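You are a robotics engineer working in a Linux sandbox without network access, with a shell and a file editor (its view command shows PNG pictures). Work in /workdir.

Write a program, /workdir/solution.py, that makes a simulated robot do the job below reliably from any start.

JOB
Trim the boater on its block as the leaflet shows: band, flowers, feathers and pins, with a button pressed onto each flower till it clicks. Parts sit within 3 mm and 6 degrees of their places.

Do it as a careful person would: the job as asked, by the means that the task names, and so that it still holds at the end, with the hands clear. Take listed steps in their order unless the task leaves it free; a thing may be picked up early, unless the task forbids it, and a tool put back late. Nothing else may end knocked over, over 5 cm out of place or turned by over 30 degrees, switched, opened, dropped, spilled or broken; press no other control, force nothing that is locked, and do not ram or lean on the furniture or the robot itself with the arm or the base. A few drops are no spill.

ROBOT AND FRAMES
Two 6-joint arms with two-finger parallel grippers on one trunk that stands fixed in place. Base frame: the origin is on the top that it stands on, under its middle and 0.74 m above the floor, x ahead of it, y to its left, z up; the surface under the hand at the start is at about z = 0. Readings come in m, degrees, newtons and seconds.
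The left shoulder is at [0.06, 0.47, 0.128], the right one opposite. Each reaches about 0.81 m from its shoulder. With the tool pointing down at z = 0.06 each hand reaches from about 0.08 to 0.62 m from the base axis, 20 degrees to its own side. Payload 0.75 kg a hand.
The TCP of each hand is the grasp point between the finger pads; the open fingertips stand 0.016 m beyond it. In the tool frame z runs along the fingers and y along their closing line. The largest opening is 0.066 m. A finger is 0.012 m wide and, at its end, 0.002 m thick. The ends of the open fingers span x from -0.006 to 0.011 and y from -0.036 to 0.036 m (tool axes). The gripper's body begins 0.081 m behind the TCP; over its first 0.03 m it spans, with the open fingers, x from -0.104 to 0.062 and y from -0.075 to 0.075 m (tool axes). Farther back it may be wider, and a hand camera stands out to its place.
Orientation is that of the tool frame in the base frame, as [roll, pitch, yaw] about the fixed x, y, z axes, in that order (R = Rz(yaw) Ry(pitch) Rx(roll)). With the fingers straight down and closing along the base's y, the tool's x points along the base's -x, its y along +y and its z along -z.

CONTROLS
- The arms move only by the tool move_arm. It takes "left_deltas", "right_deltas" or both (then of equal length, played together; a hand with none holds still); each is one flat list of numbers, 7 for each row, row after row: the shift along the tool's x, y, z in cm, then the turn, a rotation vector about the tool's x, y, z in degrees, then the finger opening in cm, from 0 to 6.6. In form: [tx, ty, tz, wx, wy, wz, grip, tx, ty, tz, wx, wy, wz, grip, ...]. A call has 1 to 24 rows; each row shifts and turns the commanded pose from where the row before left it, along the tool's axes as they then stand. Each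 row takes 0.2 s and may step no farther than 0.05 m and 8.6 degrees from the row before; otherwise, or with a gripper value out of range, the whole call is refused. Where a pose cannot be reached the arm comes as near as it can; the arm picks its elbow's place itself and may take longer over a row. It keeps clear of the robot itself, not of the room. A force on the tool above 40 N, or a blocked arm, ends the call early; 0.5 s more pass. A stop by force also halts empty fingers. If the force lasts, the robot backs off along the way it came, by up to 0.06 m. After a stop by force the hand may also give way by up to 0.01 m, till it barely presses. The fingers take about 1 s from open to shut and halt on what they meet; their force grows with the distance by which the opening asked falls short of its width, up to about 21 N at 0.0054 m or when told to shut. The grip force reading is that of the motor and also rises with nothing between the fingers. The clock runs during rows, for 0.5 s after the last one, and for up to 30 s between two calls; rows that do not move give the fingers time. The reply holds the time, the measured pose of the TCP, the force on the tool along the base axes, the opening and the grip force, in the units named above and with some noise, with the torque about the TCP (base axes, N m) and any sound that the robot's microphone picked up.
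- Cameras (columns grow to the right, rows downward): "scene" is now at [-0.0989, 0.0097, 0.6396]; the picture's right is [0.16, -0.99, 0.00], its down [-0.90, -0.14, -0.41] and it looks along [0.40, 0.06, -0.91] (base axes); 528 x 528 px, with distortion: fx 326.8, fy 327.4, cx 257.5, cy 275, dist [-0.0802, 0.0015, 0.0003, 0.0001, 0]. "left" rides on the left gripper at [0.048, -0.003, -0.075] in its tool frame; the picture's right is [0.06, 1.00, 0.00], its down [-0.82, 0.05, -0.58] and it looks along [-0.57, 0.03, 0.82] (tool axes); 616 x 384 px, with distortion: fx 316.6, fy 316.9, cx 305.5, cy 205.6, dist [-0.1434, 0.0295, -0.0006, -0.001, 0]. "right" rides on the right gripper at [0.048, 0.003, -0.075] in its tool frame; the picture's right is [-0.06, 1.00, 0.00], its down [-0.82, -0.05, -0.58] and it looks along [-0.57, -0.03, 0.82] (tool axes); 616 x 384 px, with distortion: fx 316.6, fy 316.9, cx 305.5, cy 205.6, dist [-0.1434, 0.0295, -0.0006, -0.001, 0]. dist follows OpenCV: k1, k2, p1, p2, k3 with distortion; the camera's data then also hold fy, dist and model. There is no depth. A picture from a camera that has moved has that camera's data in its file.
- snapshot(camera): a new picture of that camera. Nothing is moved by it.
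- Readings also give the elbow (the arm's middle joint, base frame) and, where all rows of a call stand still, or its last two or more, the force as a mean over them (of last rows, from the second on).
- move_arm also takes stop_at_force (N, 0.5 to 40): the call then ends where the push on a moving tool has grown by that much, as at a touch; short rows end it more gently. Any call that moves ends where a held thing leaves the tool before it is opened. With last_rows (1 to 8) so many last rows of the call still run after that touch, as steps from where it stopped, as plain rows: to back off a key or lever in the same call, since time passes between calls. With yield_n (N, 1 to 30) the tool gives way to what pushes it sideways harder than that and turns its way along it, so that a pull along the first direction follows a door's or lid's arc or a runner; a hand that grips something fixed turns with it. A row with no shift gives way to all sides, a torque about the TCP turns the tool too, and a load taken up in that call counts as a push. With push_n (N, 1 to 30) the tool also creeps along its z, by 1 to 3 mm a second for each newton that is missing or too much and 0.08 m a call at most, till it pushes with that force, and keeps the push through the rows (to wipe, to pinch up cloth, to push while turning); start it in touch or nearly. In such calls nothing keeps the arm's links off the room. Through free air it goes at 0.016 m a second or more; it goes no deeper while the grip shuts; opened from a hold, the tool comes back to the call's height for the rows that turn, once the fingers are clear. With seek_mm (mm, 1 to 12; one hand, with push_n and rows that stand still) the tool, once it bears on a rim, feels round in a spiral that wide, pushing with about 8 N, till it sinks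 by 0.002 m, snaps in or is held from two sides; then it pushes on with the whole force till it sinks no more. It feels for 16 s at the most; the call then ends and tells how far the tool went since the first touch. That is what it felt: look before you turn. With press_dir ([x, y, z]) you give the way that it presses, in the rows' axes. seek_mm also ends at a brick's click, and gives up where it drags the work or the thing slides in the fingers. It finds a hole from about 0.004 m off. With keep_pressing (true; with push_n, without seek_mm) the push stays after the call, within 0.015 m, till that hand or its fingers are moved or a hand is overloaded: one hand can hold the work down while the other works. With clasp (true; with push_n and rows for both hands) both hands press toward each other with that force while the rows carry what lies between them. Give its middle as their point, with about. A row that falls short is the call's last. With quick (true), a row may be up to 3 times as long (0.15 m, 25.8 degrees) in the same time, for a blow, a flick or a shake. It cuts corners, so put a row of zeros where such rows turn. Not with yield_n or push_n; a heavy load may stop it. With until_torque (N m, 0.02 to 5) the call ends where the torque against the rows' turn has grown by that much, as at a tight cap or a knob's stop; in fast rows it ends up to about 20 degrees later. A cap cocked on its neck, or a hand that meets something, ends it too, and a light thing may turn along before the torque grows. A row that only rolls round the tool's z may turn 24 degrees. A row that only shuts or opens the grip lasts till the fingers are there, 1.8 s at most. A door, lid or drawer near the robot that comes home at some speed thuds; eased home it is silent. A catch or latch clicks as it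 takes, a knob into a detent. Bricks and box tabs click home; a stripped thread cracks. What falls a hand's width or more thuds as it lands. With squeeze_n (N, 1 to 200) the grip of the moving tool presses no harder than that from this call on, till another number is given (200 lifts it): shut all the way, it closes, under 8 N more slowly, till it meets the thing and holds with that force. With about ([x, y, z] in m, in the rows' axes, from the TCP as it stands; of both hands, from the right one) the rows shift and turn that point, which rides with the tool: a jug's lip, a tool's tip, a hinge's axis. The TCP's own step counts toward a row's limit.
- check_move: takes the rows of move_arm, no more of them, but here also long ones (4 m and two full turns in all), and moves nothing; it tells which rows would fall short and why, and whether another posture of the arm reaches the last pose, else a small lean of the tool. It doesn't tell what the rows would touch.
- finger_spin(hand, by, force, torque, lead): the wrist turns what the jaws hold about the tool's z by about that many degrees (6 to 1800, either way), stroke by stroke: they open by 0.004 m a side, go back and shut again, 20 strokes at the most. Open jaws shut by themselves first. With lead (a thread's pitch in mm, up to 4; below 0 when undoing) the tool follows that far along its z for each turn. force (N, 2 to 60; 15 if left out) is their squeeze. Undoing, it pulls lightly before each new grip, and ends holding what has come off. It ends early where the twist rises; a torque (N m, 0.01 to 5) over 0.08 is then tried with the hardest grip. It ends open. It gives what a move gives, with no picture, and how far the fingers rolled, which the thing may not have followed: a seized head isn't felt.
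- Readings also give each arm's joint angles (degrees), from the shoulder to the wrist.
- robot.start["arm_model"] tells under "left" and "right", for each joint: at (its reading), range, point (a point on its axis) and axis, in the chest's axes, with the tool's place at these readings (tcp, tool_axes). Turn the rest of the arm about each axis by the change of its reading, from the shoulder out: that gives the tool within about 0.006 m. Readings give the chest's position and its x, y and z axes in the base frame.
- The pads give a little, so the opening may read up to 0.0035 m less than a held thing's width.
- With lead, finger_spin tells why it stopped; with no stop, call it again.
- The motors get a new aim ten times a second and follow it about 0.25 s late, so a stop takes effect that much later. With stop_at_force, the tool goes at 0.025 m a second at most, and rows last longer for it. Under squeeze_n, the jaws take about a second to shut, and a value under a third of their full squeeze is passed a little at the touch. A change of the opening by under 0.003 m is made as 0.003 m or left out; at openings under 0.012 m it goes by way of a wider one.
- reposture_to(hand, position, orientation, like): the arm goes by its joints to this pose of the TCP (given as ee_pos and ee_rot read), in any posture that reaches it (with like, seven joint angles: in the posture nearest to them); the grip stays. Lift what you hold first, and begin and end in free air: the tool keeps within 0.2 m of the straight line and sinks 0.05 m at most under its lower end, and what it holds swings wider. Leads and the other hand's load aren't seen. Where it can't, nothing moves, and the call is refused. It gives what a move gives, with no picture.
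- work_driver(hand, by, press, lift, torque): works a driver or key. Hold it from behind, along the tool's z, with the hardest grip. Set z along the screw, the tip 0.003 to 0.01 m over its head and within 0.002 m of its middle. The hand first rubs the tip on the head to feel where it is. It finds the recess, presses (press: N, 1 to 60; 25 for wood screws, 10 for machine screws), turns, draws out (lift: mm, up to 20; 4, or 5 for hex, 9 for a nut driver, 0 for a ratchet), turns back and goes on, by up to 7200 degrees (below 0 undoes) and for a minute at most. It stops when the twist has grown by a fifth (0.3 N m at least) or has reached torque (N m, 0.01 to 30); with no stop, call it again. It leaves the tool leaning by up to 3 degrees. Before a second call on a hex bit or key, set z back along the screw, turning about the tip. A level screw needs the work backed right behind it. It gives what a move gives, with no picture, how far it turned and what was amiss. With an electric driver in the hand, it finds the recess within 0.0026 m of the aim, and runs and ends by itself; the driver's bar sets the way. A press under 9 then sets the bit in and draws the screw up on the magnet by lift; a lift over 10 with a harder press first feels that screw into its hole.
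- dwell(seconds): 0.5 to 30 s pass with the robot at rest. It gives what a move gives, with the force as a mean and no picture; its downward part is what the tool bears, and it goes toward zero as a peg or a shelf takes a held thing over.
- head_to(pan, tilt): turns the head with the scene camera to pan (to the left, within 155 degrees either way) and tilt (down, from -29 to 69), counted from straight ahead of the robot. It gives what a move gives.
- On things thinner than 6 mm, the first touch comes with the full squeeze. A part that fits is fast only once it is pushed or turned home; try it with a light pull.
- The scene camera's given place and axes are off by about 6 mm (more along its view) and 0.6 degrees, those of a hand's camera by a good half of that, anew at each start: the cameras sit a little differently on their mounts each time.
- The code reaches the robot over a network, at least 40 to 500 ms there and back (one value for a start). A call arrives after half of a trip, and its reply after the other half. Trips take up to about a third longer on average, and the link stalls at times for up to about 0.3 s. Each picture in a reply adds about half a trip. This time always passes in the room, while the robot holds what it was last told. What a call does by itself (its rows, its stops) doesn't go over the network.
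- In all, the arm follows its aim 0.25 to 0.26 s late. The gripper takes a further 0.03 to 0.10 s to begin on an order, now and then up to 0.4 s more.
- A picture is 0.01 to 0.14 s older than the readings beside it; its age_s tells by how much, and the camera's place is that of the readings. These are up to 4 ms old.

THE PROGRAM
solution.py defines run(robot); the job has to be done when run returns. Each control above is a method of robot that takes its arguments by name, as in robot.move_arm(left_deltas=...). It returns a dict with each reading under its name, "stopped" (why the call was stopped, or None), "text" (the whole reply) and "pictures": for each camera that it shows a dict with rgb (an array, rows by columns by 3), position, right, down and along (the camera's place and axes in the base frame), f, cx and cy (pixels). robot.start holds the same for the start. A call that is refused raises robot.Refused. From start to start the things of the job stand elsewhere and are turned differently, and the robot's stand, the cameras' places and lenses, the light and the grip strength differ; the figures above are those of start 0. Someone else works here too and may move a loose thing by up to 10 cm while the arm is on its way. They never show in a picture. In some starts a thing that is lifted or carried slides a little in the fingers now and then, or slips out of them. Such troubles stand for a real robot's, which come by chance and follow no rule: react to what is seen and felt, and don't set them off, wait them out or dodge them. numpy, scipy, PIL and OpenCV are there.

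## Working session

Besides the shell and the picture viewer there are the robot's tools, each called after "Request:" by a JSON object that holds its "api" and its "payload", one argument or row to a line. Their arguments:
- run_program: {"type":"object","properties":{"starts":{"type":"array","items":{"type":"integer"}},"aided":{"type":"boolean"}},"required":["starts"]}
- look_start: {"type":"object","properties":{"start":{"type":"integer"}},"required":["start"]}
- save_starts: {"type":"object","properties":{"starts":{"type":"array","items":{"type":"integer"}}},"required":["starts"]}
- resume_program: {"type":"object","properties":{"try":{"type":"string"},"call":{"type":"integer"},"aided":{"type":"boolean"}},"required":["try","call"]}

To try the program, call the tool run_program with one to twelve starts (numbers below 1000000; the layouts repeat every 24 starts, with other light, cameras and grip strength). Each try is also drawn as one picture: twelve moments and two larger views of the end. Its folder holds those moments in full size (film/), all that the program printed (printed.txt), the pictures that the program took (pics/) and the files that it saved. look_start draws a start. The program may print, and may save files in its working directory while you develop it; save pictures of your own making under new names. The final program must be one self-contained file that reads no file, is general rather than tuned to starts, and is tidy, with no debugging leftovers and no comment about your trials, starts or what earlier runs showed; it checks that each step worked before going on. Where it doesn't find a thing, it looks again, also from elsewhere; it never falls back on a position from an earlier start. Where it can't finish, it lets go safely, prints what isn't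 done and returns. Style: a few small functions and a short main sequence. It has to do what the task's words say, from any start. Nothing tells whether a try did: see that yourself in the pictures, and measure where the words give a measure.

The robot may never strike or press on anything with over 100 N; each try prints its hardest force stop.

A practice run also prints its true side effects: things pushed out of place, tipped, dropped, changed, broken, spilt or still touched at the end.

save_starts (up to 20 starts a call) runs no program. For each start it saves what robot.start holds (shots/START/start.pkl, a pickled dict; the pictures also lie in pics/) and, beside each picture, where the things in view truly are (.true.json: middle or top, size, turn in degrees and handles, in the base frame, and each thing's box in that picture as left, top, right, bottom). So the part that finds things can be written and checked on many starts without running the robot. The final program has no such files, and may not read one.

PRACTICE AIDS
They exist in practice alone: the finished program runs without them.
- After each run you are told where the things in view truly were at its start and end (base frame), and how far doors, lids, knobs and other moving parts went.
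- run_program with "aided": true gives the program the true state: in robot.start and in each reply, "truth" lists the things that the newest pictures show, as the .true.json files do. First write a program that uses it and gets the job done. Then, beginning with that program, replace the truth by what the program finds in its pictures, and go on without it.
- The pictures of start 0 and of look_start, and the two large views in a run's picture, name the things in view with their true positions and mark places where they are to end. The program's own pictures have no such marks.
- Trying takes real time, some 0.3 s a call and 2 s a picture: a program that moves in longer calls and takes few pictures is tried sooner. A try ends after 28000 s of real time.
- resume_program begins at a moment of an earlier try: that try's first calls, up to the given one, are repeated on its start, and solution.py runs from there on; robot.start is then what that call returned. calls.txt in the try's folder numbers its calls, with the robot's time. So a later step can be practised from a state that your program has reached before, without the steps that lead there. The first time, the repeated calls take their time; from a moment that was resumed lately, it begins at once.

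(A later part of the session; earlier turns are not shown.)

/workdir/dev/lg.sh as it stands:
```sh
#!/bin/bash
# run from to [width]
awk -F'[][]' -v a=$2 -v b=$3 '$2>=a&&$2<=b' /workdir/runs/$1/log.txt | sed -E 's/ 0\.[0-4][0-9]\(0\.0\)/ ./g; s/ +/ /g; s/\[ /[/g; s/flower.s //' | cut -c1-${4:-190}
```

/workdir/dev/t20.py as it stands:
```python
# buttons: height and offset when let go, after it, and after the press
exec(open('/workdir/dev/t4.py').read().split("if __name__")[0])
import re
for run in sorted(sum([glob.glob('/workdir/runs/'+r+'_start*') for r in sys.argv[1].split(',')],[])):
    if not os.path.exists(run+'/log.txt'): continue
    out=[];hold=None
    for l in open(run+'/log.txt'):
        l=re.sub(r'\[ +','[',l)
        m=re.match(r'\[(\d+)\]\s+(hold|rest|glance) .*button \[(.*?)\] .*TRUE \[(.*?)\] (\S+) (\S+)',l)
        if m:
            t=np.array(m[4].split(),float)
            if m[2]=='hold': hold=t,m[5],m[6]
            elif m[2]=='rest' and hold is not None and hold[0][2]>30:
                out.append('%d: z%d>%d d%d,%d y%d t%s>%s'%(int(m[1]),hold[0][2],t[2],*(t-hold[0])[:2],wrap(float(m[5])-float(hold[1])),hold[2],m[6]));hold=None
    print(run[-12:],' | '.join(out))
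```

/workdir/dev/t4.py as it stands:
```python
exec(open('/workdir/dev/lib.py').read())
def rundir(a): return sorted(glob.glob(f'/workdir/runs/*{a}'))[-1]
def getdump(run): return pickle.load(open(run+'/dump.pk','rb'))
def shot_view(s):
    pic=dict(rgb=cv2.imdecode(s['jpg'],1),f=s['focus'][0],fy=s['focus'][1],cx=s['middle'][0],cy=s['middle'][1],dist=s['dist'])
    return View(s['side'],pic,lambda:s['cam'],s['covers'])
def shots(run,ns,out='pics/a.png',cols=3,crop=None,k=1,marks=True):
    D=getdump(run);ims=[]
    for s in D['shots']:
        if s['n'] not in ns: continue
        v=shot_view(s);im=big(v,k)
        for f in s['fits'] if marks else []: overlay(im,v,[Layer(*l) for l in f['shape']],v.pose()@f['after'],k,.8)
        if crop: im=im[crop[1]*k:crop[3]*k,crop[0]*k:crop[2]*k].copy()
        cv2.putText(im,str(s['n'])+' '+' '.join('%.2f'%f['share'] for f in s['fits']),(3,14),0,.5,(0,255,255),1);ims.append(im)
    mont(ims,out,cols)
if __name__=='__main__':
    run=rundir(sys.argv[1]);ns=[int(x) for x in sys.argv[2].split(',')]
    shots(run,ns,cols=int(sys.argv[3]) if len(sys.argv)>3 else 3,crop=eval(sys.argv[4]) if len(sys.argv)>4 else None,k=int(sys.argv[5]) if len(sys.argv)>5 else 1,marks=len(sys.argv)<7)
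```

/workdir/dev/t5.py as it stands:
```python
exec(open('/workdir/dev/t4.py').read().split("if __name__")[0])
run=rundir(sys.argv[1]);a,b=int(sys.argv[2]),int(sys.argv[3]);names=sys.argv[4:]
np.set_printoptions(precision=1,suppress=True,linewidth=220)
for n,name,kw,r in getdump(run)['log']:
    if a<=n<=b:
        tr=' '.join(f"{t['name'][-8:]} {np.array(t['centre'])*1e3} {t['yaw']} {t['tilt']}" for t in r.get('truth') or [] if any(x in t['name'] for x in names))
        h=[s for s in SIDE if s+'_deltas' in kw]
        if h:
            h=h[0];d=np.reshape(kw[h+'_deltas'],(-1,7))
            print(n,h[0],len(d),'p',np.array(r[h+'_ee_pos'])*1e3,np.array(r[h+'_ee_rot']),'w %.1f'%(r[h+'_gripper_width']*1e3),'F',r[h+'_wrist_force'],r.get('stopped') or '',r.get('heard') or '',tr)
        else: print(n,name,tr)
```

Request:
{"api": "run_program", "payload": {
  "starts": [58,123,124,125,126,127,128,129,130,131],
  "aided": true
}}

```text
start 58: the program ran to its end; ended at 1416 s after 735 calls; force stops 0; side effects: none; picture: runs/032_start58/film.png
truly, at the start (base frame, m): navy hat band middle [0.308, 0.282, 0.013], turned 93.0 degrees; green feather middle [0.432, 0.385, 0.07], turned -90.0 degrees; pearl hat pin middle [0.43, 0.285, 0.038], turned -90.0 degrees; purple feather middle [0.432, 0.335, 0.07], turned -90.0 degrees; pearl hat pin middle [0.43, 0.235, 0.038], turned -90.0 degrees; red felt flower middle [0.167, -0.116, 0.006], turned 0.0 degrees; yellow felt flower middle [0.199, -0.275, 0.006], turned -161.0 degrees; pink felt flower middle [0.431, -0.189, 0.006], turned 13.0 degrees; blue felt flower middle [0.404, -0.279, 0.006], turned -47.0 degrees; gilt press button middle [0.248, -0.213, 0.007], turned 77.0 degrees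; gilt press button middle [0.41, -0.126, 0.007], turned -71.0 degrees; gilt press button middle [0.296, -0.25, 0.007], turned 126.0 degrees; gilt press button middle [0.066, -0.047, 0.007], turned -31.0 degrees; plain boater middle [0.342, 0.02, 0.055], turned -90.0 degrees; leaflet middle [0.597, -0.131, 0.133], turned -89.0 degrees; feather holder middle [0.43, 0.31, 0.014], turned -90.0 degrees
truly, at the end (base frame, m): navy hat band middle [0.343, 0.015, 0.038], turned -91.0 degrees; green feather middle [0.323, -0.074, 0.093], turned -1.0 degrees; pearl hat pin middle [0.363, 0.113, 0.061], turned -94.0 degrees; purple feather middle [0.36, -0.074, 0.093], turned 1.0 degrees; pearl hat pin middle [0.325, 0.115, 0.061], turned -179.0 degrees; red felt flower middle [0.283, 0.11, 0.031], turned 88.0 degrees; yellow felt flower middle [0.247, 0.056, 0.031], turned 150.0 degrees; pink felt flower middle [0.246, -0.012, 0.031], turned 90.0 degrees; blue felt flower middle [0.281, -0.067, 0.031], turned -31.0 degrees; gilt press button middle [0.247, 0.056, 0.044], turned 6.0 degrees; gilt press button middle [0.246, -0.012, 0.044], turned 19.0 degrees; gilt press button middle [0.28, -0.067, 0.044], turned -167.0 degrees; gilt press button middle [0.283, 0.11, 0.044], turned 3.0 degrees; long brim piece middle [0.34, -0.47, 0.012], turned 0.0 degrees; short brim piece middle [0.34, -0.55, 0.012], turned 90.0 degrees; short brim piece middle [0.34, -0.39, 0.012], turned 90.0 degrees
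[105] the yellow flower is not where it was; trying again
[734] The boater is trimmed.
[735] hat yaw -1 | bba 0,-1,0 y0 t0 | rfl -1,1,0 y-1 t0 | yfl -1,0,0 y1 t0 | pfl -1,1,0 y1 t0 | bfl 0,0,0 y0 t0 | rbu -1,1,0 y0 t0 | ybu -1,0,0 y0 t0 | pbu -1,1,0 y0 t0 | bbu -1,0,0 y0 t0 | fpi -1,-1,-0 y0 t0 | spi -1,0,-0 y0 t0 | gfe 1,-1,0 y0 t0 | pfe -0,-1,0 y2 t0
[735] calls 735 pictures 166 time 1416.0 cpu 189 MB 266

start 123: the program ran to its end; ended at 1456 s after 721 calls; force stops 0; side effects: none; picture: runs/032_start123/film.png
truly, at the start (base frame, m): navy hat band middle [0.192, 0.245, 0.013], turned 81.0 degrees; green feather middle [0.384, 0.337, 0.07], turned -92.0 degrees; pearl hat pin middle [0.379, 0.238, 0.038], turned -92.0 degrees; purple feather middle [0.382, 0.287, 0.07], turned -92.0 degrees; pearl hat pin middle [0.377, 0.188, 0.038], turned -92.0 degrees; red felt flower middle [0.328, -0.312, 0.006], turned 146.0 degrees; yellow felt flower middle [0.051, -0.249, 0.006], turned -162.0 degrees; pink felt flower middle [0.12, 0.034, 0.006], turned -136.0 degrees; blue felt flower middle [0.077, -0.097, 0.006], turned -48.0 degrees; gilt press button middle [0.409, -0.228, 0.007], turned -104.0 degrees; gilt press button middle [0.243, -0.33, 0.007], turned -52.0 degrees; gilt press button middle [0.13, -0.2, 0.007], turned 108.0 degrees; gilt press button middle [0.323, -0.224, 0.007], turned 115.0 degrees; plain boater middle [0.292, -0.03, 0.055], turned -90.0 degrees; leaflet middle [0.552, -0.249, 0.133], turned -91.0 degrees; feather holder middle [0.38, 0.263, 0.014], turned -92.0 degrees
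truly, at the end (base frame, m): navy hat band middle [0.291, -0.035, 0.038], turned -87.0 degrees; green feather middle [0.276, -0.124, 0.093], turned 2.0 degrees; pearl hat pin middle [0.306, 0.064, 0.061], turned -116.0 degrees; purple feather middle [0.314, -0.122, 0.093], turned 2.0 degrees; pearl hat pin middle [0.268, 0.063, 0.061], turned 124.0 degrees; red felt flower middle [0.228, 0.056, 0.031], turned 92.0 degrees; yellow felt flower middle [0.195, -0.001, 0.031], turned 153.0 degrees; pink felt flower middle [0.197, -0.069, 0.031], turned -87.0 degrees; blue felt flower middle [0.235, -0.121, 0.031], turned -84.0 degrees; gilt press button middle [0.198, -0.069, 0.044], turned 8.0 degrees; gilt press button middle [0.195, 0.0, 0.044], turned 26.0 degrees; gilt press button middle [0.228, 0.056, 0.044], turned 41.0 degrees; gilt press button middle [0.235, -0.122, 0.044], turned 74.0 degrees; long brim piece middle [0.29, -0.52, 0.012], turned 0.0 degrees; short brim piece middle [0.29, -0.44, 0.012], turned 90.0 degrees; short brim piece middle [0.29, -0.6, 0.012], turned 90.0 degrees
[411] the blue flower's button is not where it was; trying again
[720] The boater is trimmed.
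[721] hat yaw 2 | bba -1,-1,0 y1 t0 | rfl -0,-0,0 y0 t0 | yfl -0,-2,0 y1 t0 | pfl -1,-1,0 y1 t0 | bfl 0,-1,0 y4 t0 | rbu -0,-0,0 y0 t0 | ybu -0,-1,0 y0 t0 | pbu 0,-1,0 y0 t0 | bbu 0,-2,0 y0 t0 | fpi -2,-1,-0 y0 t0 | spi -2,-1,-0 y0 t0 | gfe -0,-0,0 y0 t0 | pfe -0,0,0 y0 t0
[721] calls 721 pictures 149 time 1455.3 cpu 167 MB 264

start 124: the program ran to its end; ended at 1467 s after 794 calls; force stops 0; side effects: none; picture: runs/032_start124/film.png
truly, at the start (base frame, m): navy hat band middle [0.267, 0.457, 0.013], turned -96.0 degrees; green feather middle [0.432, 0.48, 0.07], turned -97.0 degrees; pearl hat pin middle [0.419, 0.38, 0.038], turned -97.0 degrees; purple feather middle [0.426, 0.43, 0.07], turned -97.0 degrees; pearl hat pin middle [0.413, 0.331, 0.038], turned -97.0 degrees; red felt flower middle [0.244, -0.065, 0.006], turned -100.0 degrees; yellow felt flower middle [0.45, -0.211, 0.006], turned 55.0 degrees; pink felt flower middle [0.152, 0.139, 0.006], turned -103.0 degrees; blue felt flower middle [0.345, -0.08, 0.006], turned 159.0 degrees; gilt press button middle [0.417, -0.134, 0.007], turned 50.0 degrees; gilt press button middle [0.466, -0.035, 0.007], turned 17.0 degrees; gilt press button middle [0.342, -0.167, 0.007], turned 67.0 degrees; gilt press button middle [0.283, -0.165, 0.007], turned -9.0 degrees; feather holder middle [0.422, 0.405, 0.014], turned -97.0 degrees; plain boater middle [0.342, 0.12, 0.055], turned -90.0 degrees; leaflet middle [0.576, 0.41, 0.133], turned 90.0 degrees
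truly, at the end (base frame, m): navy hat band middle [0.343, 0.116, 0.038], turned -90.0 degrees; green feather middle [0.324, 0.028, 0.093], turned 0.0 degrees; pearl hat pin middle [0.361, 0.214, 0.061], turned -117.0 degrees; purple feather middle [0.362, 0.028, 0.093], turned -5.0 degrees; pearl hat pin middle [0.324, 0.214, 0.061], turned -119.0 degrees; red felt flower middle [0.281, 0.208, 0.031], turned -30.0 degrees; yellow felt flower middle [0.247, 0.154, 0.031], turned 90.0 degrees; pink felt flower middle [0.247, 0.086, 0.031], turned -30.0 degrees; blue felt flower middle [0.282, 0.031, 0.031], turned -29.0 degrees; gilt press button middle [0.246, 0.154, 0.044], turned 152.0 degrees; gilt press button middle [0.247, 0.085, 0.044], turned 11.0 degrees; gilt press button middle [0.282, 0.031, 0.044], turned 83.0 degrees; gilt press button middle [0.281, 0.208, 0.044], turned 81.0 degrees; long brim piece middle [0.34, -0.53, 0.012], turned 0.0 degrees; short brim piece middle [0.34, -0.45, 0.012], turned 90.0 degrees; long brim piece middle [0.34, -0.37, 0.012], turned 0.0 degrees
[793] The boater is trimmed.
[794] hat yaw 0 | bba 0,0,0 y0 t0 | rfl -1,-0,0 y0 t0 | yfl -0,-0,0 y0 t0 | pfl -0,0,0 y0 t0 | bfl -0,-1,0 y1 t0 | rbu -1,-0,0 y0 t0 | ybu -1,-0,0 y0 t0 | pbu -0,-1,0 y0 t0 | bbu -0,-1,0 y0 t0 | fpi -1,-0,-0 y0 t0 | spi 0,-0,-0 y0 t0 | gfe 0,1,0 y0 t1 | pfe 0,1,0 y-5 t0
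[794] calls 794 pictures 161 time 1466.4 cpu 164 MB 256

start 125: the program ran to its end; ended at 1326 s after 509 calls; force stops 0; side effects: none; picture: runs/032_start125/film.png
truly, at the start (base frame, m): navy hat band middle [0.146, 0.231, 0.013], turned 163.0 degrees; green feather middle [0.365, 0.338, 0.07], turned -92.0 degrees; pearl hat pin middle [0.361, 0.238, 0.038], turned -92.0 degrees; purple feather middle [0.364, 0.288, 0.07], turned -92.0 degrees; pearl hat pin middle [0.359, 0.188, 0.038], turned -92.0 degrees; red felt flower middle [0.076, -0.186, 0.006], turned 145.0 degrees; yellow felt flower middle [0.27, -0.364, 0.006], turned 85.0 degrees; pink felt flower middle [0.316, -0.256, 0.006], turned 61.0 degrees; blue felt flower middle [0.122, -0.349, 0.006], turned 109.0 degrees; gilt press button middle [0.197, -0.212, 0.007], turned -17.0 degrees; gilt press button middle [0.394, -0.231, 0.007], turned -145.0 degrees; gilt press button middle [0.242, -0.205, 0.007], turned 99.0 degrees; gilt press button middle [0.151, -0.205, 0.007], turned -12.0 degrees; leaflet middle [0.543, -0.256, 0.133], turned -93.0 degrees; plain boater middle [0.292, -0.03, 0.055], turned -90.0 degrees; short brim piece middle [0.29, -0.44, 0.012], turned 90.0 degrees
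truly, at the end (base frame, m): navy hat band middle [0.291, -0.033, 0.038], turned -90.0 degrees; green feather middle [0.365, 0.338, 0.07], turned -92.0 degrees; pearl hat pin middle [0.361, 0.238, 0.038], turned -92.0 degrees; purple feather middle [0.364, 0.288, 0.07], turned -92.0 degrees; pearl hat pin middle [0.359, 0.188, 0.038], turned -92.0 degrees; red felt flower middle [0.231, 0.06, 0.031], turned -150.0 degrees; yellow felt flower middle [0.283, -0.124, 0.066], turned 138.0 degrees; pink felt flower middle [0.316, -0.256, 0.006], turned 61.0 degrees; blue felt flower middle [0.122, -0.349, 0.006], turned 109.0 degrees; gilt press button middle [0.197, -0.212, 0.007], turned -17.0 degrees; gilt press button middle [0.394, -0.231, 0.007], turned -145.0 degrees; gilt press button middle [0.242, -0.205, 0.007], turned 99.0 degrees; gilt press button middle [0.151, -0.205, 0.007], turned -12.0 degrees; long brim piece middle [0.29, -0.52, 0.012], turned 0.0 degrees; short brim piece middle [0.29, -0.44, 0.012], turned 90.0 degrees; short brim piece middle [0.29, -0.6, 0.012], turned 90.0 degrees
[127] the right arm was stopped: stopped in row 13 (right hand): the held thing left the tool; the commanded pose is now the measured one; trying again
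[180] the yellow flower is not to be seen; trying again
[234] the yellow flower is not to be seen; trying again
[288] the yellow flower is not to be seen; trying again
[341] the yellow flower is not to be seen; trying again
[393] the yellow flower is not to be seen; trying again
[448] the yellow flower is not to be seen; trying again
[504] the yellow flower is not to be seen; trying again
[508] Not done: yellow flower, pink flower, blue flower, red flower's button, yellow flower's button, pink flower's button, blue flower's button, band, first pin, second pin, green feather, purple feather
[509] hat yaw 0 | bba -1,0,0 y0 t0 | rfl -0,1,0 y0 t0 | yfl 87,-129,36 y-12 t51 BAD
[509] calls 509 pictures 154 time 1325.0 cpu 231 MB 179

start 126: the program ran to its end; ended at 1532 s after 814 calls; force stops 0; side effects: none; picture: runs/032_start126/film.png
truly, at the start (base frame, m): navy hat band middle [0.154, 0.247, 0.013], turned -105.0 degrees; green feather middle [0.423, 0.39, 0.07], turned -104.0 degrees; pearl hat pin middle [0.398, 0.293, 0.038], turned -104.0 degrees; purple feather middle [0.412, 0.341, 0.07], turned -104.0 degrees; pearl hat pin middle [0.386, 0.244, 0.038], turned -104.0 degrees; red felt flower middle [0.191, -0.293, 0.006], turned 3.0 degrees; yellow felt flower middle [0.349, -0.273, 0.006], turned -50.0 degrees; pink felt flower middle [0.178, 0.005, 0.006], turned -106.0 degrees; blue felt flower middle [0.414, -0.166, 0.006], turned -84.0 degrees; gilt press button middle [0.153, -0.139, 0.007], turned -160.0 degrees; gilt press button middle [0.453, -0.389, 0.007], turned -32.0 degrees; gilt press button middle [0.279, -0.21, 0.007], turned -179.0 degrees; gilt press button middle [0.365, -0.373, 0.007], turned 104.0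 degrees; plain boater middle [0.342, -0.03, 0.055], turned -90.0 degrees; feather holder middle [0.404, 0.317, 0.014], turned -104.0 degrees; leaflet middle [0.586, -0.219, 0.133], turned -90.0 degrees
truly, at the end (base frame, m): navy hat band middle [0.342, -0.035, 0.038], turned -89.0 degrees; green feather middle [0.324, -0.124, 0.093], turned 0.0 degrees; pearl hat pin middle [0.36, 0.063, 0.061], turned -93.0 degrees; purple feather middle [0.362, -0.123, 0.093], turned -3.0 degrees; pearl hat pin middle [0.322, 0.064, 0.061], turned 149.0 degrees; red felt flower middle [0.28, 0.057, 0.031], turned -90.0 degrees; yellow felt flower middle [0.246, 0.002, 0.031], turned 32.0 degrees; pink felt flower middle [0.247, -0.066, 0.031], turned -89.0 degrees; blue felt flower middle [0.283, -0.12, 0.031], turned -150.0 degrees; gilt press button middle [0.281, 0.057, 0.044], turned -170.0 degrees; gilt press button middle [0.283, -0.12, 0.044], turned 53.0 degrees; gilt press button middle [0.246, 0.003, 0.044], turned 174.0 degrees; gilt press button middle [0.247, -0.066, 0.044], turned -157.0 degrees; long brim piece middle [0.34, -0.52, 0.012], turned 0.0 degrees; short brim piece middle [0.34, -0.44, 0.012], turned 90.0 degrees; short brim piece middle [0.34, -0.6, 0.012], turned 90.0 degrees
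[351] the yellow flower's button is not where it was; trying again
[619] the green feather is not where it was; trying again
[627] the green feather is not where it was; trying again
[639] the green feather is not where it was; trying again
[647] the green feather is not where it was; trying again
[813] The boater is trimmed.
[814] hat yaw 1 | bba -1,-1,0 y0 t0 | rfl -1,-0,0 y-1 t0 | yfl -1,-1,0 y1 t0 | pfl -1,-0,0 y0 t0 | bfl -1,-1,0 y-1 t0 | rbu 0,-0,0 y0 t0 | ybu -1,0,0 y0 t0 | pbu -1,-0,0 y0 t0 | bbu -1,-1,0 y0 t0 | fpi -0,-2,-0 y0 t0 | spi -0,-0,-0 y0 t0 | gfe -2,-1,0 y-1 t0 | pfe -2,-0,0 y-4 t0
[814] calls 814 pictures 179 time 1532.0 cpu 199 MB 270

start 127: the program ran to its end; ended at 1431 s after 711 calls; force stops 1, the hardest at 40 N; side effects: none; picture: runs/032_start127/film.png
truly, at the start (base frame, m): navy hat band middle [0.212, 0.291, 0.013], turned 95.0 degrees; green feather middle [0.39, 0.434, 0.07], turned -86.0 degrees; pearl hat pin middle [0.396, 0.334, 0.038], turned -86.0 degrees; purple feather middle [0.394, 0.384, 0.07], turned -86.0 degrees; pearl hat pin middle [0.399, 0.284, 0.038], turned -86.0 degrees; red felt flower middle [0.09, -0.207, 0.006], turned -154.0 degrees; yellow felt flower middle [0.395, -0.247, 0.006], turned 3.0 degrees; pink felt flower middle [0.172, -0.228, 0.006], turned -72.0 degrees; blue felt flower middle [0.13, 0.015, 0.006], turned -39.0 degrees; gilt press button middle [0.458, -0.218, 0.007], turned -130.0 degrees; gilt press button middle [0.12, -0.098, 0.007], turned 81.0 degrees; gilt press button middle [0.457, -0.354, 0.007], turned -103.0 degrees; gilt press button middle [0.159, -0.064, 0.007], turned -108.0 degrees; plain boater middle [0.342, 0.02, 0.055], turned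 -90.0 degrees; feather holder middle [0.394, 0.359, 0.014], turned -86.0 degrees; leaflet middle [0.601, -0.141, 0.133], turned -89.0 degrees
truly, at the end (base frame, m): navy hat band middle [0.342, 0.015, 0.038], turned -89.0 degrees; green feather middle [0.323, -0.073, 0.093], turned -1.0 degrees; pearl hat pin middle [0.359, 0.114, 0.061], turned -93.0 degrees; purple feather middle [0.361, -0.073, 0.093], turned 1.0 degrees; pearl hat pin middle [0.321, 0.113, 0.061], turned -62.0 degrees; red felt flower middle [0.28, 0.108, 0.031], turned 91.0 degrees; yellow felt flower middle [0.246, 0.053, 0.031], turned 90.0 degrees; pink felt flower middle [0.247, -0.015, 0.031], turned -30.0 degrees; blue felt flower middle [0.282, -0.07, 0.031], turned 91.0 degrees; gilt press button middle [0.246, 0.053, 0.044], turned -32.0 degrees; gilt press button middle [0.281, 0.108, 0.044], turned 134.0 degrees; gilt press button middle [0.283, -0.069, 0.044], turned -126.0 degrees; gilt press button middle [0.247, -0.015, 0.044], turned -108.0 degrees; long brim piece middle [0.34, -0.47, 0.012], turned 0.0 degrees; short brim piece middle [0.34, -0.55, 0.012], turned 90.0 degrees; short brim piece middle [0.34, -0.39, 0.012], turned 90.0 degrees
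[55] the left arm was stopped: stopped in row 3 (left hand): the force on the tool passed its limit at 40 N (the readings are from after the stop); the commanded pose is now the measured one; trying again
[710] The boater is trimmed.
[711] hat yaw 1 | bba -0,-1,0 y0 t0 | rfl 0,1,0 y0 t0 | yfl 0,0,0 y-1 t0 | pfl 0,1,0 y-1 t0 | bfl -1,-1,0 y0 t0 | rbu 1,1,0 y0 t0 | ybu 0,0,0 y0 t0 | pbu 0,1,0 y0 t0 | bbu 0,0,0 y0 t0 | fpi -0,-1,-0 y0 t0 | spi -0,-1,-0 y0 t0 | gfe -2,0,0 y-2 t0 | pfe -2,-0,0 y0 t0
[711] calls 711 pictures 151 time 1430.7 cpu 165 MB 250

start 128: the program ran to its end; ended at 2011 s after 993 calls; force stops 0; side effects: none; picture: runs/032_start128/film.png
truly, at the start (base frame, m): navy hat band middle [0.234, 0.303, 0.013], turned -178.0 degrees; green feather middle [0.435, 0.479, 0.07], turned -91.0 degrees; pearl hat pin middle [0.432, 0.379, 0.038], turned -91.0 degrees; purple feather middle [0.434, 0.429, 0.07], turned -91.0 degrees; pearl hat pin middle [0.431, 0.329, 0.038], turned -91.0 degrees; red felt flower middle [0.151, 0.044, 0.006], turned -128.0 degrees; yellow felt flower middle [0.116, -0.21, 0.006], turned 134.0 degrees; pink felt flower middle [0.194, -0.261, 0.006], turned 4.0 degrees; blue felt flower middle [0.107, -0.095, 0.006], turned -87.0 degrees; gilt press button middle [0.466, -0.246, 0.007], turned -162.0 degrees; gilt press button middle [0.245, -0.133, 0.007], turned -64.0 degrees; gilt press button middle [0.375, -0.089, 0.007], turned -58.0 degrees; gilt press button middle [0.293, -0.145, 0.007], turned 130.0 degrees; plain boater middle [0.342, 0.07, 0.055], turned -90.0 degrees; leaflet middle [0.592, -0.115, 0.133], turned -90.0 degrees; short brim piece middle [0.34, -0.34, 0.012],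 turned 90.0 degrees
truly, at the end (base frame, m): navy hat band middle [0.343, 0.065, 0.042], turned -89.0 degrees; green feather middle [0.435, 0.479, 0.07], turned -91.0 degrees; pearl hat pin middle [0.432, 0.379, 0.038], turned -91.0 degrees; purple feather middle [0.434, 0.429, 0.07], turned -91.0 degrees; pearl hat pin middle [0.431, 0.329, 0.038], turned -91.0 degrees; red felt flower middle [0.281, 0.158, 0.033], turned -31.0 degrees; yellow felt flower middle [0.246, 0.103, 0.035], turned 151.0 degrees; pink felt flower middle [0.246, 0.034, 0.037], turned -31.0 degrees; blue felt flower middle [0.291, -0.025, 0.028], turned -86.0 degrees; gilt press button middle [0.247, 0.035, 0.05], turned 172.0 degrees; gilt press button middle [0.275, 0.127, 0.037], turned -81.0 degrees; gilt press button middle [0.246, 0.103, 0.048], turned -21.0 degrees; gilt press button middle [0.281, 0.158, 0.046], turned -172.0 degrees; short brim piece middle [0.34, -0.5, 0.012], turned 90.0 degrees; long brim piece middle [0.34, -0.42, 0.012], turned 0.0 degrees; long brim piece middle [0.34, -0.58, 0.012], turned 0.0 degrees
[397] the yellow flower's button is not where it was; trying again
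[608] the blue flower is not where it was; trying again
[670] the blue flower is not where it was; trying again
[725] there is no way to take the blue flower; trying again
[778] the blue flower is not to be seen; trying again
[833] the blue flower is not to be seen; trying again
[888] the blue flower is not to be seen; trying again
[940] the blue flower is not to be seen; trying again
[991] the blue flower is not to be seen; trying again
[992] Not done: blue flower's button, band, first pin, second pin, green feather, purple feather
[993] hat yaw 0 | bba 0,-1,4 y1 t2 BAD | rfl -1,-0,2 y-1 t2 | yfl -1,-1,4 y1 t2 BAD | pfl -1,-2,6 y-1 t2 BAD | bfl 9,-7,-2 y4 t2 BAD | rbu -1,-0,2 y0 t2 | ybu -1,-1,4 y0 t2 BAD | pbu -0,-1,6 y0 t2 BAD
[993] calls 993 pictures 257 time 2010.5 cpu 314 MB 203

start 129: the program ran to its end; ended at 586 s after 240 calls; force stops 0; side effects: none; picture: runs/032_start129/film.png
truly, at the start (base frame, m): navy hat band middle [0.197, 0.276, 0.013], turned 138.0 degrees; green feather middle [0.375, 0.366, 0.07], turned -69.0 degrees; pearl hat pin middle [0.41, 0.272, 0.038], turned -69.0 degrees; purple feather middle [0.393, 0.319, 0.07], turned -69.0 degrees; pearl hat pin middle [0.428, 0.226, 0.038], turned -69.0 degrees; red felt flower middle [0.214, -0.352, 0.006], turned 145.0 degrees; yellow felt flower middle [0.386, -0.289, 0.006], turned -163.0 degrees; pink felt flower middle [0.299, -0.239, 0.006], turned 135.0 degrees; blue felt flower middle [0.248, -0.15, 0.006], turned -70.0 degrees; gilt press button middle [0.421, -0.349, 0.007], turned 7.0 degrees; gilt press button middle [0.1, -0.175, 0.007], turned -59.0 degrees; gilt press button middle [0.129, -0.335, 0.007], turned 10.0 degrees; gilt press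 button middle [0.285, -0.354, 0.007], turned 25.0 degrees; plain boater middle [0.342, -0.03, 0.055], turned -90.0 degrees; leaflet middle [0.584, -0.182, 0.133], turned -90.0 degrees; short brim piece middle [0.34, -0.44, 0.012], turned 90.0 degrees
truly, at the end (base frame, m): navy hat band middle [0.342, -0.035, 0.038], turned -85.0 degrees; green feather middle [0.375, 0.366, 0.07], turned -69.0 degrees; pearl hat pin middle [0.41, 0.272, 0.038], turned -69.0 degrees; purple feather middle [0.393, 0.319, 0.07], turned -69.0 degrees; pearl hat pin middle [0.428, 0.226, 0.038], turned -69.0 degrees; red felt flower middle [0.178, 0.029, 0.006], turned -138.0 degrees; yellow felt flower middle [0.386, -0.289, 0.006], turned -163.0 degrees; pink felt flower middle [0.299, -0.239, 0.006], turned 135.0 degrees; blue felt flower middle [0.248, -0.15, 0.006], turned -70.0 degrees; gilt press button middle [0.421, -0.349, 0.007], turned 7.0 degrees; gilt press button middle [0.1, -0.175, 0.007], turned -59.0 degrees; gilt press button middle [0.129, -0.335, 0.007], turned 10.0 degrees; gilt press button middle [0.285, -0.354, 0.007], turned 25.0 degrees; long brim piece middle [0.34, -0.52, 0.012], turned 0.0 degrees; short brim piece middle [0.34, -0.44, 0.012], turned 90.0 degrees; short brim piece middle [0.34, -0.6, 0.012], turned 90.0 degrees
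[119] the right arm was stopped: stopped in row 19 (right hand): the held thing left the tool; the commanded pose is now the measured one; trying again
[127] the red flower is not where it was; trying again
[134] the red flower is not where it was; trying again
[152] the red flower is not where it was; trying again
[170] the red flower is not where it was; trying again
[188] the red flower is not where it was; trying again
[206] the red flower is not where it was; trying again
[238] the red flower is not where it was; trying again
[239] Not done: red flower, yellow flower, pink flower, blue flower, red flower's button, yellow flower's button, pink flower's button, blue flower's button, band, first pin, second pin, green feather, purple feather
[240] hat yaw 2 | bba -0,-1,0 y3 t0 | rfl -100,-27,-24 y10 t180 BAD
[240] calls 240 pictures 70 time 585.9 cpu 149 MB 190

start 130: the program ran to its end; ended at 1809 s after 870 calls; force stops 0; side effects: none; picture: runs/032_start130/film.png
truly, at the start (base frame, m): navy hat band middle [0.308, 0.282, 0.013], turned 93.0 degrees; green feather middle [0.432, 0.385, 0.07], turned -90.0 degrees; pearl hat pin middle [0.43, 0.285, 0.038], turned -90.0 degrees; purple feather middle [0.432, 0.335, 0.07], turned -90.0 degrees; pearl hat pin middle [0.43, 0.235, 0.038], turned -90.0 degrees; red felt flower middle [0.167, -0.116, 0.006], turned 0.0 degrees; yellow felt flower middle [0.199, -0.275, 0.006], turned -161.0 degrees; pink felt flower middle [0.431, -0.189, 0.006], turned 13.0 degrees; blue felt flower middle [0.404, -0.279, 0.006], turned -47.0 degrees; gilt press button middle [0.248, -0.213, 0.007], turned 77.0 degrees; gilt press button middle [0.41, -0.126, 0.007], turned -71.0 degrees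; gilt press button middle [0.296, -0.25, 0.007], turned 126.0 degrees; gilt press button middle [0.066, -0.047, 0.007], turned -31.0 degrees; plain boater middle [0.342, 0.02, 0.055], turned -90.0 degrees; leaflet middle [0.597, -0.131, 0.133], turned -89.0 degrees; feather holder middle [0.43, 0.31, 0.014], turned -90.0 degrees
truly, at the end (base frame, m): navy hat band middle [0.343, 0.016, 0.038], turned -90.0 degrees; green feather middle [0.323, -0.072, 0.093], turned 4.0 degrees; pearl hat pin middle [0.362, 0.115, 0.061], turned -122.0 degrees; purple feather middle [0.362, -0.073, 0.093], turned -2.0 degrees; pearl hat pin middle [0.324, 0.115, 0.061], turned -92.0 degrees; red felt flower middle [0.282, 0.11, 0.031], turned -35.0 degrees; yellow felt flower middle [0.247, 0.055, 0.031], turned 89.0 degrees; pink felt flower middle [0.246, -0.014, 0.031], turned 29.0 degrees; blue felt flower middle [0.282, -0.068, 0.031], turned -34.0 degrees; gilt press button middle [0.246, -0.014, 0.044], turned 51.0 degrees; gilt press button middle [0.282, -0.068, 0.044], turned -169.0 degrees; gilt press button middle [0.247, 0.055, 0.044], turned -141.0 degrees; gilt press button middle [0.282, 0.109, 0.044], turned -78.0 degrees; long brim piece middle [0.34, -0.47, 0.012], turned 0.0 degrees; short brim piece middle [0.34, -0.55, 0.012], turned 90.0 degrees; short brim piece middle [0.34, -0.39, 0.012], turned 90.0 degrees
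[116] the fingers missed the yellow flower; trying again
[132] the fingers missed the yellow flower; trying again
[139] the yellow flower is not where it was; trying again
[198] the right arm was stopped: stopped in row 4 (right hand): the held thing left the tool; the commanded pose is now the measured one; trying again
[785] the fingers missed the purple feather; trying again
[868] The boater is trimmed.
[870] hat yaw 0 | bba 0,0,0 y0 t0 | rfl -0,2,0 y-5 t0 | yfl -0,1,0 y-1 t0 | pfl -1,0,0 y-1 t0 | bfl -0,0,0 y-4 t0 | rbu -0,1,0 y0 t0 | ybu -0,1,0 y0 t0 | pbu -1,0,0 y0 t0 | bbu -0,0,0 y0 t0 | fpi 0,0,-0 y0 t0 | spi 0,0,-0 y0 t0 | gfe -1,1,0 y4 t0 | pfe 0,0,0 y-2 t0
[870] calls 870 pictures 176 time 1807.9 cpu 209 MB 273

start 131: the program ran to its end; ended at 1971 s after 873 calls; force stops 2, the hardest at 41 N; side effects: none; picture: runs/032_start131/film.png
truly, at the start (base frame, m): navy hat band middle [0.102, 0.274, 0.013], turned -138.0 degrees; green feather middle [0.377, 0.338, 0.07], turned -89.0 degrees; pearl hat pin middle [0.377, 0.238, 0.038], turned -89.0 degrees; purple feather middle [0.378, 0.288, 0.07], turned -89.0 degrees; pearl hat pin middle [0.377, 0.188, 0.038], turned -89.0 degrees; red felt flower middle [0.145, -0.322, 0.006], turned 37.0 degrees; yellow felt flower middle [0.195, -0.182, 0.006], turned -157.0 degrees; pink felt flower middle [0.327, -0.263, 0.006], turned -76.0 degrees; blue felt flower middle [0.344, -0.346, 0.006], turned 23.0 degrees; gilt press button middle [0.318, -0.169, 0.007], turned 140.0 degrees; gilt press button middle [0.413, -0.305, 0.007], turned -137.0 degrees; gilt press button middle [0.408, -0.252, 0.007], turned 12.0 degrees; gilt press button middle [0.406, -0.421, 0.007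], turned -116.0 degrees; plain boater middle [0.292, -0.03, 0.055], turned -90.0 degrees; leaflet middle [0.548, -0.206, 0.133], turned -91.0 degrees; feather holder middle [0.376, 0.263, 0.014], turned -89.0 degrees
truly, at the end (base frame, m): navy hat band middle [0.291, -0.035, 0.038], turned -95.0 degrees; green feather middle [0.377, 0.338, 0.07], turned -89.0 degrees; pearl hat pin middle [0.377, 0.238, 0.038], turned -89.0 degrees; purple feather middle [0.378, 0.288, 0.07], turned -89.0 degrees; pearl hat pin middle [0.377, 0.188, 0.038], turned -89.0 degrees; red felt flower middle [0.234, 0.061, 0.031], turned 81.0 degrees; yellow felt flower middle [0.197, 0.008, 0.031], turned -152.0 degrees; pink felt flower middle [0.194, -0.061, 0.031], turned 28.0 degrees; blue felt flower middle [0.227, -0.117, 0.031], turned 88.0 degrees; gilt press button middle [0.195, -0.061, 0.044], turned 92.0 degrees; gilt press button middle [0.204, -0.091, 0.032], turned 134.0 degrees; gilt press button middle [0.197, 0.007, 0.044], turned 69.0 degrees; gilt press button middle [0.234, 0.06, 0.044], turned -56.0 degrees; long brim piece middle [0.29, -0.52, 0.012], turned 0.0 degrees; short brim piece middle [0.29, -0.44, 0.012], turned 90.0 degrees; short brim piece middle [0.29, -0.6, 0.012], turned 90.0 degrees
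[430] the right arm was stopped: stopped in row 3 (right hand): the force on the tool passed its limit at 41 N (the readings are from after the stop); the commanded pose is now the measured one; trying again
[475] the pink flower's button is not where it was; trying again
[590] the blue flower's button is not to be seen; trying again
[626] the blue flower's button is not to be seen; trying again
[667] the blue flower's button is not to be seen; trying again
[708] the blue flower's button is not to be seen; trying again
[749] the blue flower's button is not to be seen; trying again
[790] the blue flower's button is not to be seen; trying again
[831] the blue flower's button is not to be seen; trying again
[872] the blue flower's button is not to be seen; trying again
[872] Not done: blue flower's button, band, first pin, second pin, green feather, purple feather
[873] hat yaw -2 | bba -1,-1,0 y-3 t0 | rfl -1,1,0 y-7 t0 BAD | yfl -1,0,0 y0 t0 | pfl -1,-0,0 y0 t0 | bfl -1,-1,0 y0 t0 | rbu -1,-0,0 y0 t0 | ybu -1,-1,0 y0 t0 | pbu -0,-0,0 y0 t0
[873] calls 873 pictures 206 time 1970.7 cpu 297 MB 202
```

```bash
cd /workdir && python3 dev/t20.py 032; python3 dev/t13.py 032; dev/lg.sh 032_start127 44 58 170; python3 dev/t5.py 032_start127 50 56 band boater | cut -c1-260
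```

```text
032_start123 265: z45>45 d0,0 y-8 t0>0 | 328: z45>45 d0,0 y18 t0>0 | 390: z46>45 d0,0 y2 t0>0 | 466: z45>45 d0,1 y-10 t0>0
032_start124 318: z46>45 d0,0 y0 t0>0 | 415: z46>45 d0,-1 y0 t0>0 | 478: z47>45 d-1,0 y10 t0>0 | 543: z45>45 d1,0 y13 t0>0
032_start125 
032_start126 337: z46>44 d0,0 y2 t2>0 | 400: z45>45 d0,0 y-12 t0>0 | 464: z45>45 d0,0 y-2 t0>0 | 517: z45>45 d0,0 y-3 t1>0
032_start127 304: z45>45 d0,1 y9 t0>0 | 366: z45>44 d0,-1 y0 t1>0 | 410: z46>44 d1,-1 y1 t1>0 | 451: z45>44 d1,1 y-1 t1>0
032_start128 322: z45>45 d0,0 y-16 t2>0 | 389: z47>34 d27,21 y24 t29>90 | 447: z49>51 d0,2 y12 t34>38 | 499: z50>50 d-1,-2 y13 t39>31 | 543: z53>52 d-3,-6 y22 t27>25 | 602: z49>50 d1,-1 y0 t2>2
032_start129 
032_start130 364: z46>45 d0,-1 y-1 t2>0 | 463: z46>45 d0,1 y-9 t1>0 | 521: z45>44 d-1,-1 y5 t2>0 | 574: z45>45 d0,0 y2 t1>0
032_start131 279: z48>45 d-2,-1 y3 t1>0 | 341: z47>45 d0,1 y0 t1>0 | 412: z45>47 d-1,-3 y-11 t1>34 | 526: z46>45 d0,-2 y20 t0>0
/032_start58 327: z47>44 d1,3 y-5 t0>0 | 414: z45>44 d-1,0 y-1 t8>0 | 461: z47>45 d0,-1 y0 t0>0 | 514: z45>44 d-1,0 y0 t0>0
032_start123 721
032_start124 794
032_start125 509
032_start126 814
032_start127 711
032_start128 993 
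 432 yellow flower's button >descend left F[ 2 7 10] : navy [0 1 6 1 3]; red [0 0 1 0 3]; yellow [ 0 -1 2 0 3]; pink [-1 0 4 0 3]; blue [ 8 -7 -2 -3 3]; plain [-1 0 6 0 3 
 442 yellow flower's button >rest 1.00(0. F[-1 -5 -3] : navy [ 0 0 -2 0 -1]; yellow [ 0 1 3 0 -1]; pink [ 0 1 2 0 -1] 
 541 yellow flower's button >rest 1.00(1. F[ 0 -1 -6] : yellow [0 0 2 0 0] 
 599 pink flower's button >rest 0.97(1. F[-1 0 3] : navy [ 0 0 -2 0 -1]
032_start129 240 
 119 red flower >!! move_arm F[2 4 1] : navy [ 0 -1 0 5 0]
[44] descend left 1.4 [-1.4 0.5 -5. -0.2 2.4 0. ] [-0.9, 1.0, -0.7]
[45] hold l 1.00(0.2) 0.81(3.8) band [336.3 18.3 92.6] yaw -90.1 tilt 2.9 TRUE [342. 15. 103.] -90.0 4 | in hand [-3.1 -1.1 -9.2 0.2 6.9 -0.7] w48.0
[55] !! move_arm stopped in row 3 (left hand): the force on the tool passed its limit at 40 N (the readings
[55] PRINT the left arm was stopped: stopped in row 3 (left hand): the force on the tool passed its limit at 40 N (the readings are from after the stop); the commanded po
50 l 5 p [340.3 110.8  93.2] [-177.5    5.8   92.2] w 48.0 F [0.7, -0.7, 3.3]   hat band [342.  15.  74.] -90.0 4 n boater [342.  20.  55.] -90.0 0
51 l 5 p [340.3 110.8  87.9] [-177.6    5.9   92.1] w 48.0 F [0.7, -0.6, 3.9]   hat band [342.  15.  68.] -90.0 4 n boater [342.  20.  55.] -90.0 0
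52 l 4 p [342.9 111.5  82.9] [-177.7    6.    92.4] w 48.0 F [1.3, -1.9, 3.5]   hat band [340.  15.  59.] -92.0 5 n boater [341.  20.  55.] -90.0 0
53 l 4 p [342.5 111.1  79.5] [-177.6    6.    92.6] w 48.0 F [0.9, -0.1, 2.8]   hat band [340.  15.  55.] -92.0 5 n boater [341.  20.  55.] -90.0 0
54 l 3 p [342.5 111.   77.5] [-177.6    6.1   92.6] w 48.0 F [2.6, -1.5, 3.6]   hat band [340.  14.  53.] -92.0 5 n boater [341.  20.  55.] -90.0 0
55 l 3 p [341.7 109.7  77.5] [-177.5    6.3   92.4] w 48.3 F [0.9, -0.6, -0.7] stopped in row 3 (left hand): the force on the tool passed its limit at 40 N (the readings are from after the stop); the commanded pose is now the measured one  hat band [341.  15. 
56 l 5 p [341.6 109.9  77.6] [-177.4    6.3   92.4] w 48.3 F [-3.3, 2.3, -1.0]   hat band [341.  15.  54.] -91.0 5 n boater [341.  20.  55.] -90.0 0Traceback (most recent call last):
  File "/workdir/dev/t13.py", line 20, in <module>
    out.append('  %d %s >%s F%s %s%s: %s'%(n,' '.join(part),nxt,np.round(r[h+'_wrist_force']).astype(int),r.get('heard') or '',' sq%d'%kw['squeeze_n'] if 'squeeze_n' in kw else '','; '.join(ev)))
                                                                         ~^^^^^^^^^^^^^^^^^^
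KeyError: 'right_wrist_force'
```

```bash
cd /workdir && dev/lg.sh 032_start128 520 610 170 | grep -v descend
```

```text
[522] hold l 1.00(0.1) 0.83(0.2) 0.82(0.1) 0.93(0.1) . 0.92(0.0) 0.97(3.6) yellow button [246.9 102.5 50.6] yaw -29.9 tilt 1.3 TRUE [245. 107. 62.] -52.0 27 | in hand [0.
[531] hold l 1.00(0.9) 0.81(0.6) 0.93(0.2) 0.94(0.6) . 0.96(0.1) 0.97(3.5) yellow button [247.9 102.9 42. ] yaw -29.8 tilt 2.5 TRUE [246. 108. 53.] -51.0 27 | in hand [0.
[543] rest 1.00(1.4) 0.79(1.0) 0.89(0.2) 0.92(0.5) . 1.00(0.2) 0.93(2.7) yellow button [246.8 98.5 38.2] yaw 30.3 tilt 1.3 TRUE [243. 102. 52.] -29.0 25 off [-1.5 -2.2 0.
[543] let go hat [342. 70. 59.] -89.0 2 band [343. 65. 42.] -88.0 2
[546] glance l 1.00(0.5) 0.80(0.5) 0.88(0.4) 0.90(0.1) . 0.79(0.3) 0.69(2.0) yellow button [245.7 99. 39.8] yaw 30.2 tilt 1.5 TRUE [243. 102. 52.] -29.0 25
[559] !! move_arm heard: snap
[561] pressed
[563] rest 0.95(1.2) . 0.82(0.8) 0.92(0.8) 0.89(1.2) 0.96(1.9) pink flower [247.1 32. 28.6] yaw 89.4 tilt 3.3 TRUE [247. 35. 35.] -30.0 3 off [-0. -0.4 1.7 -2.3 -0.5 59. 
[563] inspected pink flower True
[563] GRIP pink button right 1 7.7
[567] first r . . . . . . 1.00(0.6) pink button [466. -248.6 0. ] yaw -3.3 tilt 0.0 TRUE [466. -246. 7.] -162.0 0
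[567] GRIP pink button right 1 7.3
[569] glance r . . . . . . 1.00(0.5) pink button [466. -248.3 -0. ] yaw -4.5 tilt 0.0 TRUE [466. -246. 7.] -162.0 0
[575] closed 17.0 [-0.5 0. 0.7 0. -0.4 -0.4]
[578] hold r . . . . . . 0.97(0.4) pink button [447.3 -257. 64.6] yaw 25.8 tilt 0.7 TRUE [448. -254. 72.] -162.0 1 | in hand [-0.6 -0.1 0.6 0. -0.4 -0.4] w17.0
[582] hold r 0.88(1.9) 0.94(1.4) . 0.64(0.4) 0.91(0.2) 0.88(0.5) 0.97(0.4) pink button [245.4 33. 76.8] yaw 0.5 tilt 2.0 TRUE [246. 36. 84.] 173.0 2 | in hand [-0.5 -0. 0
[587] hold r 0.95(1.0) 0.89(0.4) . 0.63(0.2) 0.83(0.1) 0.90(0.2) 0.94(0.4) pink button [246.4 32.9 56.9] yaw 0.1 tilt 1.6 TRUE [247. 35. 65.] 172.0 2 | in hand [-0.5 -0. 
[591] hold r 1.00(0.4) 0.88(0.2) . 0.60(0.2) 0.85(0.1) 0.93(0.1) 0.94(0.5) pink button [246.4 32.6 49.8] yaw 0.3 tilt 1.7 TRUE [247. 35. 58.] 172.0 2 | in hand [-0.6 -0. 
[595] hold r 1.00(0.4) 0.83(1.0) . 0.68(0.3) 0.86(0.0) 0.96(0.3) 0.97(0.9) pink button [245.7 33.6 41. ] yaw 0.0 tilt 1.4 TRUE [246. 36. 49.] 172.0 2 | in hand [-0.7 0.1 
[596] !! move_arm heard: snap
[602] rest 0.97(1.0) 0.81(3.0) . 0.51(0.0) 0.82(0.8) 0.95(0.9) 0.97(0.4) pink button [246.9 32.1 40.4] yaw 30.4 tilt 1.8 TRUE [247. 35. 50.] 172.0 2 off [0.2 0.1 0.4 -0. 
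[602] let go hat [343. 70. 59.] -90.0 2 band [343. 65. 42.] -89.0 2
[604] rest 0.96(0.8) 0.87(1.0) 0.87(2.2) 0.73(0.4) 0.82(0.7) . blue flower [281.5 -23.3 31. ] yaw 66.2 tilt 1.7 TRUE [291. -25. 28.] -86.0 2 off [-0. 0. 0. 0. 0. 36.]
[606] rest 1.00(1.6) 0.83(0.5) 0.97(0.5) . 0.79(0.3) . blue flower [282. -23.1 31.2] yaw 66.3 tilt 1.6 TRUE [291. -25. 28.] -86.0 2 off [0. 0. -0. 0. -0. 36.]
[608] rest 1.00(0.9) 0.87(0.6) 0.73(2.6) . 0.79(0.2) . blue flower [281.6 -22.9 31.6] yaw 30.3 tilt 1.7 TRUE [291. -25. 28.] -86.0 2 off [0. 0. 0. -0. 0. 0.]
[608] PRINT the blue flower is not where it was; trying again
```

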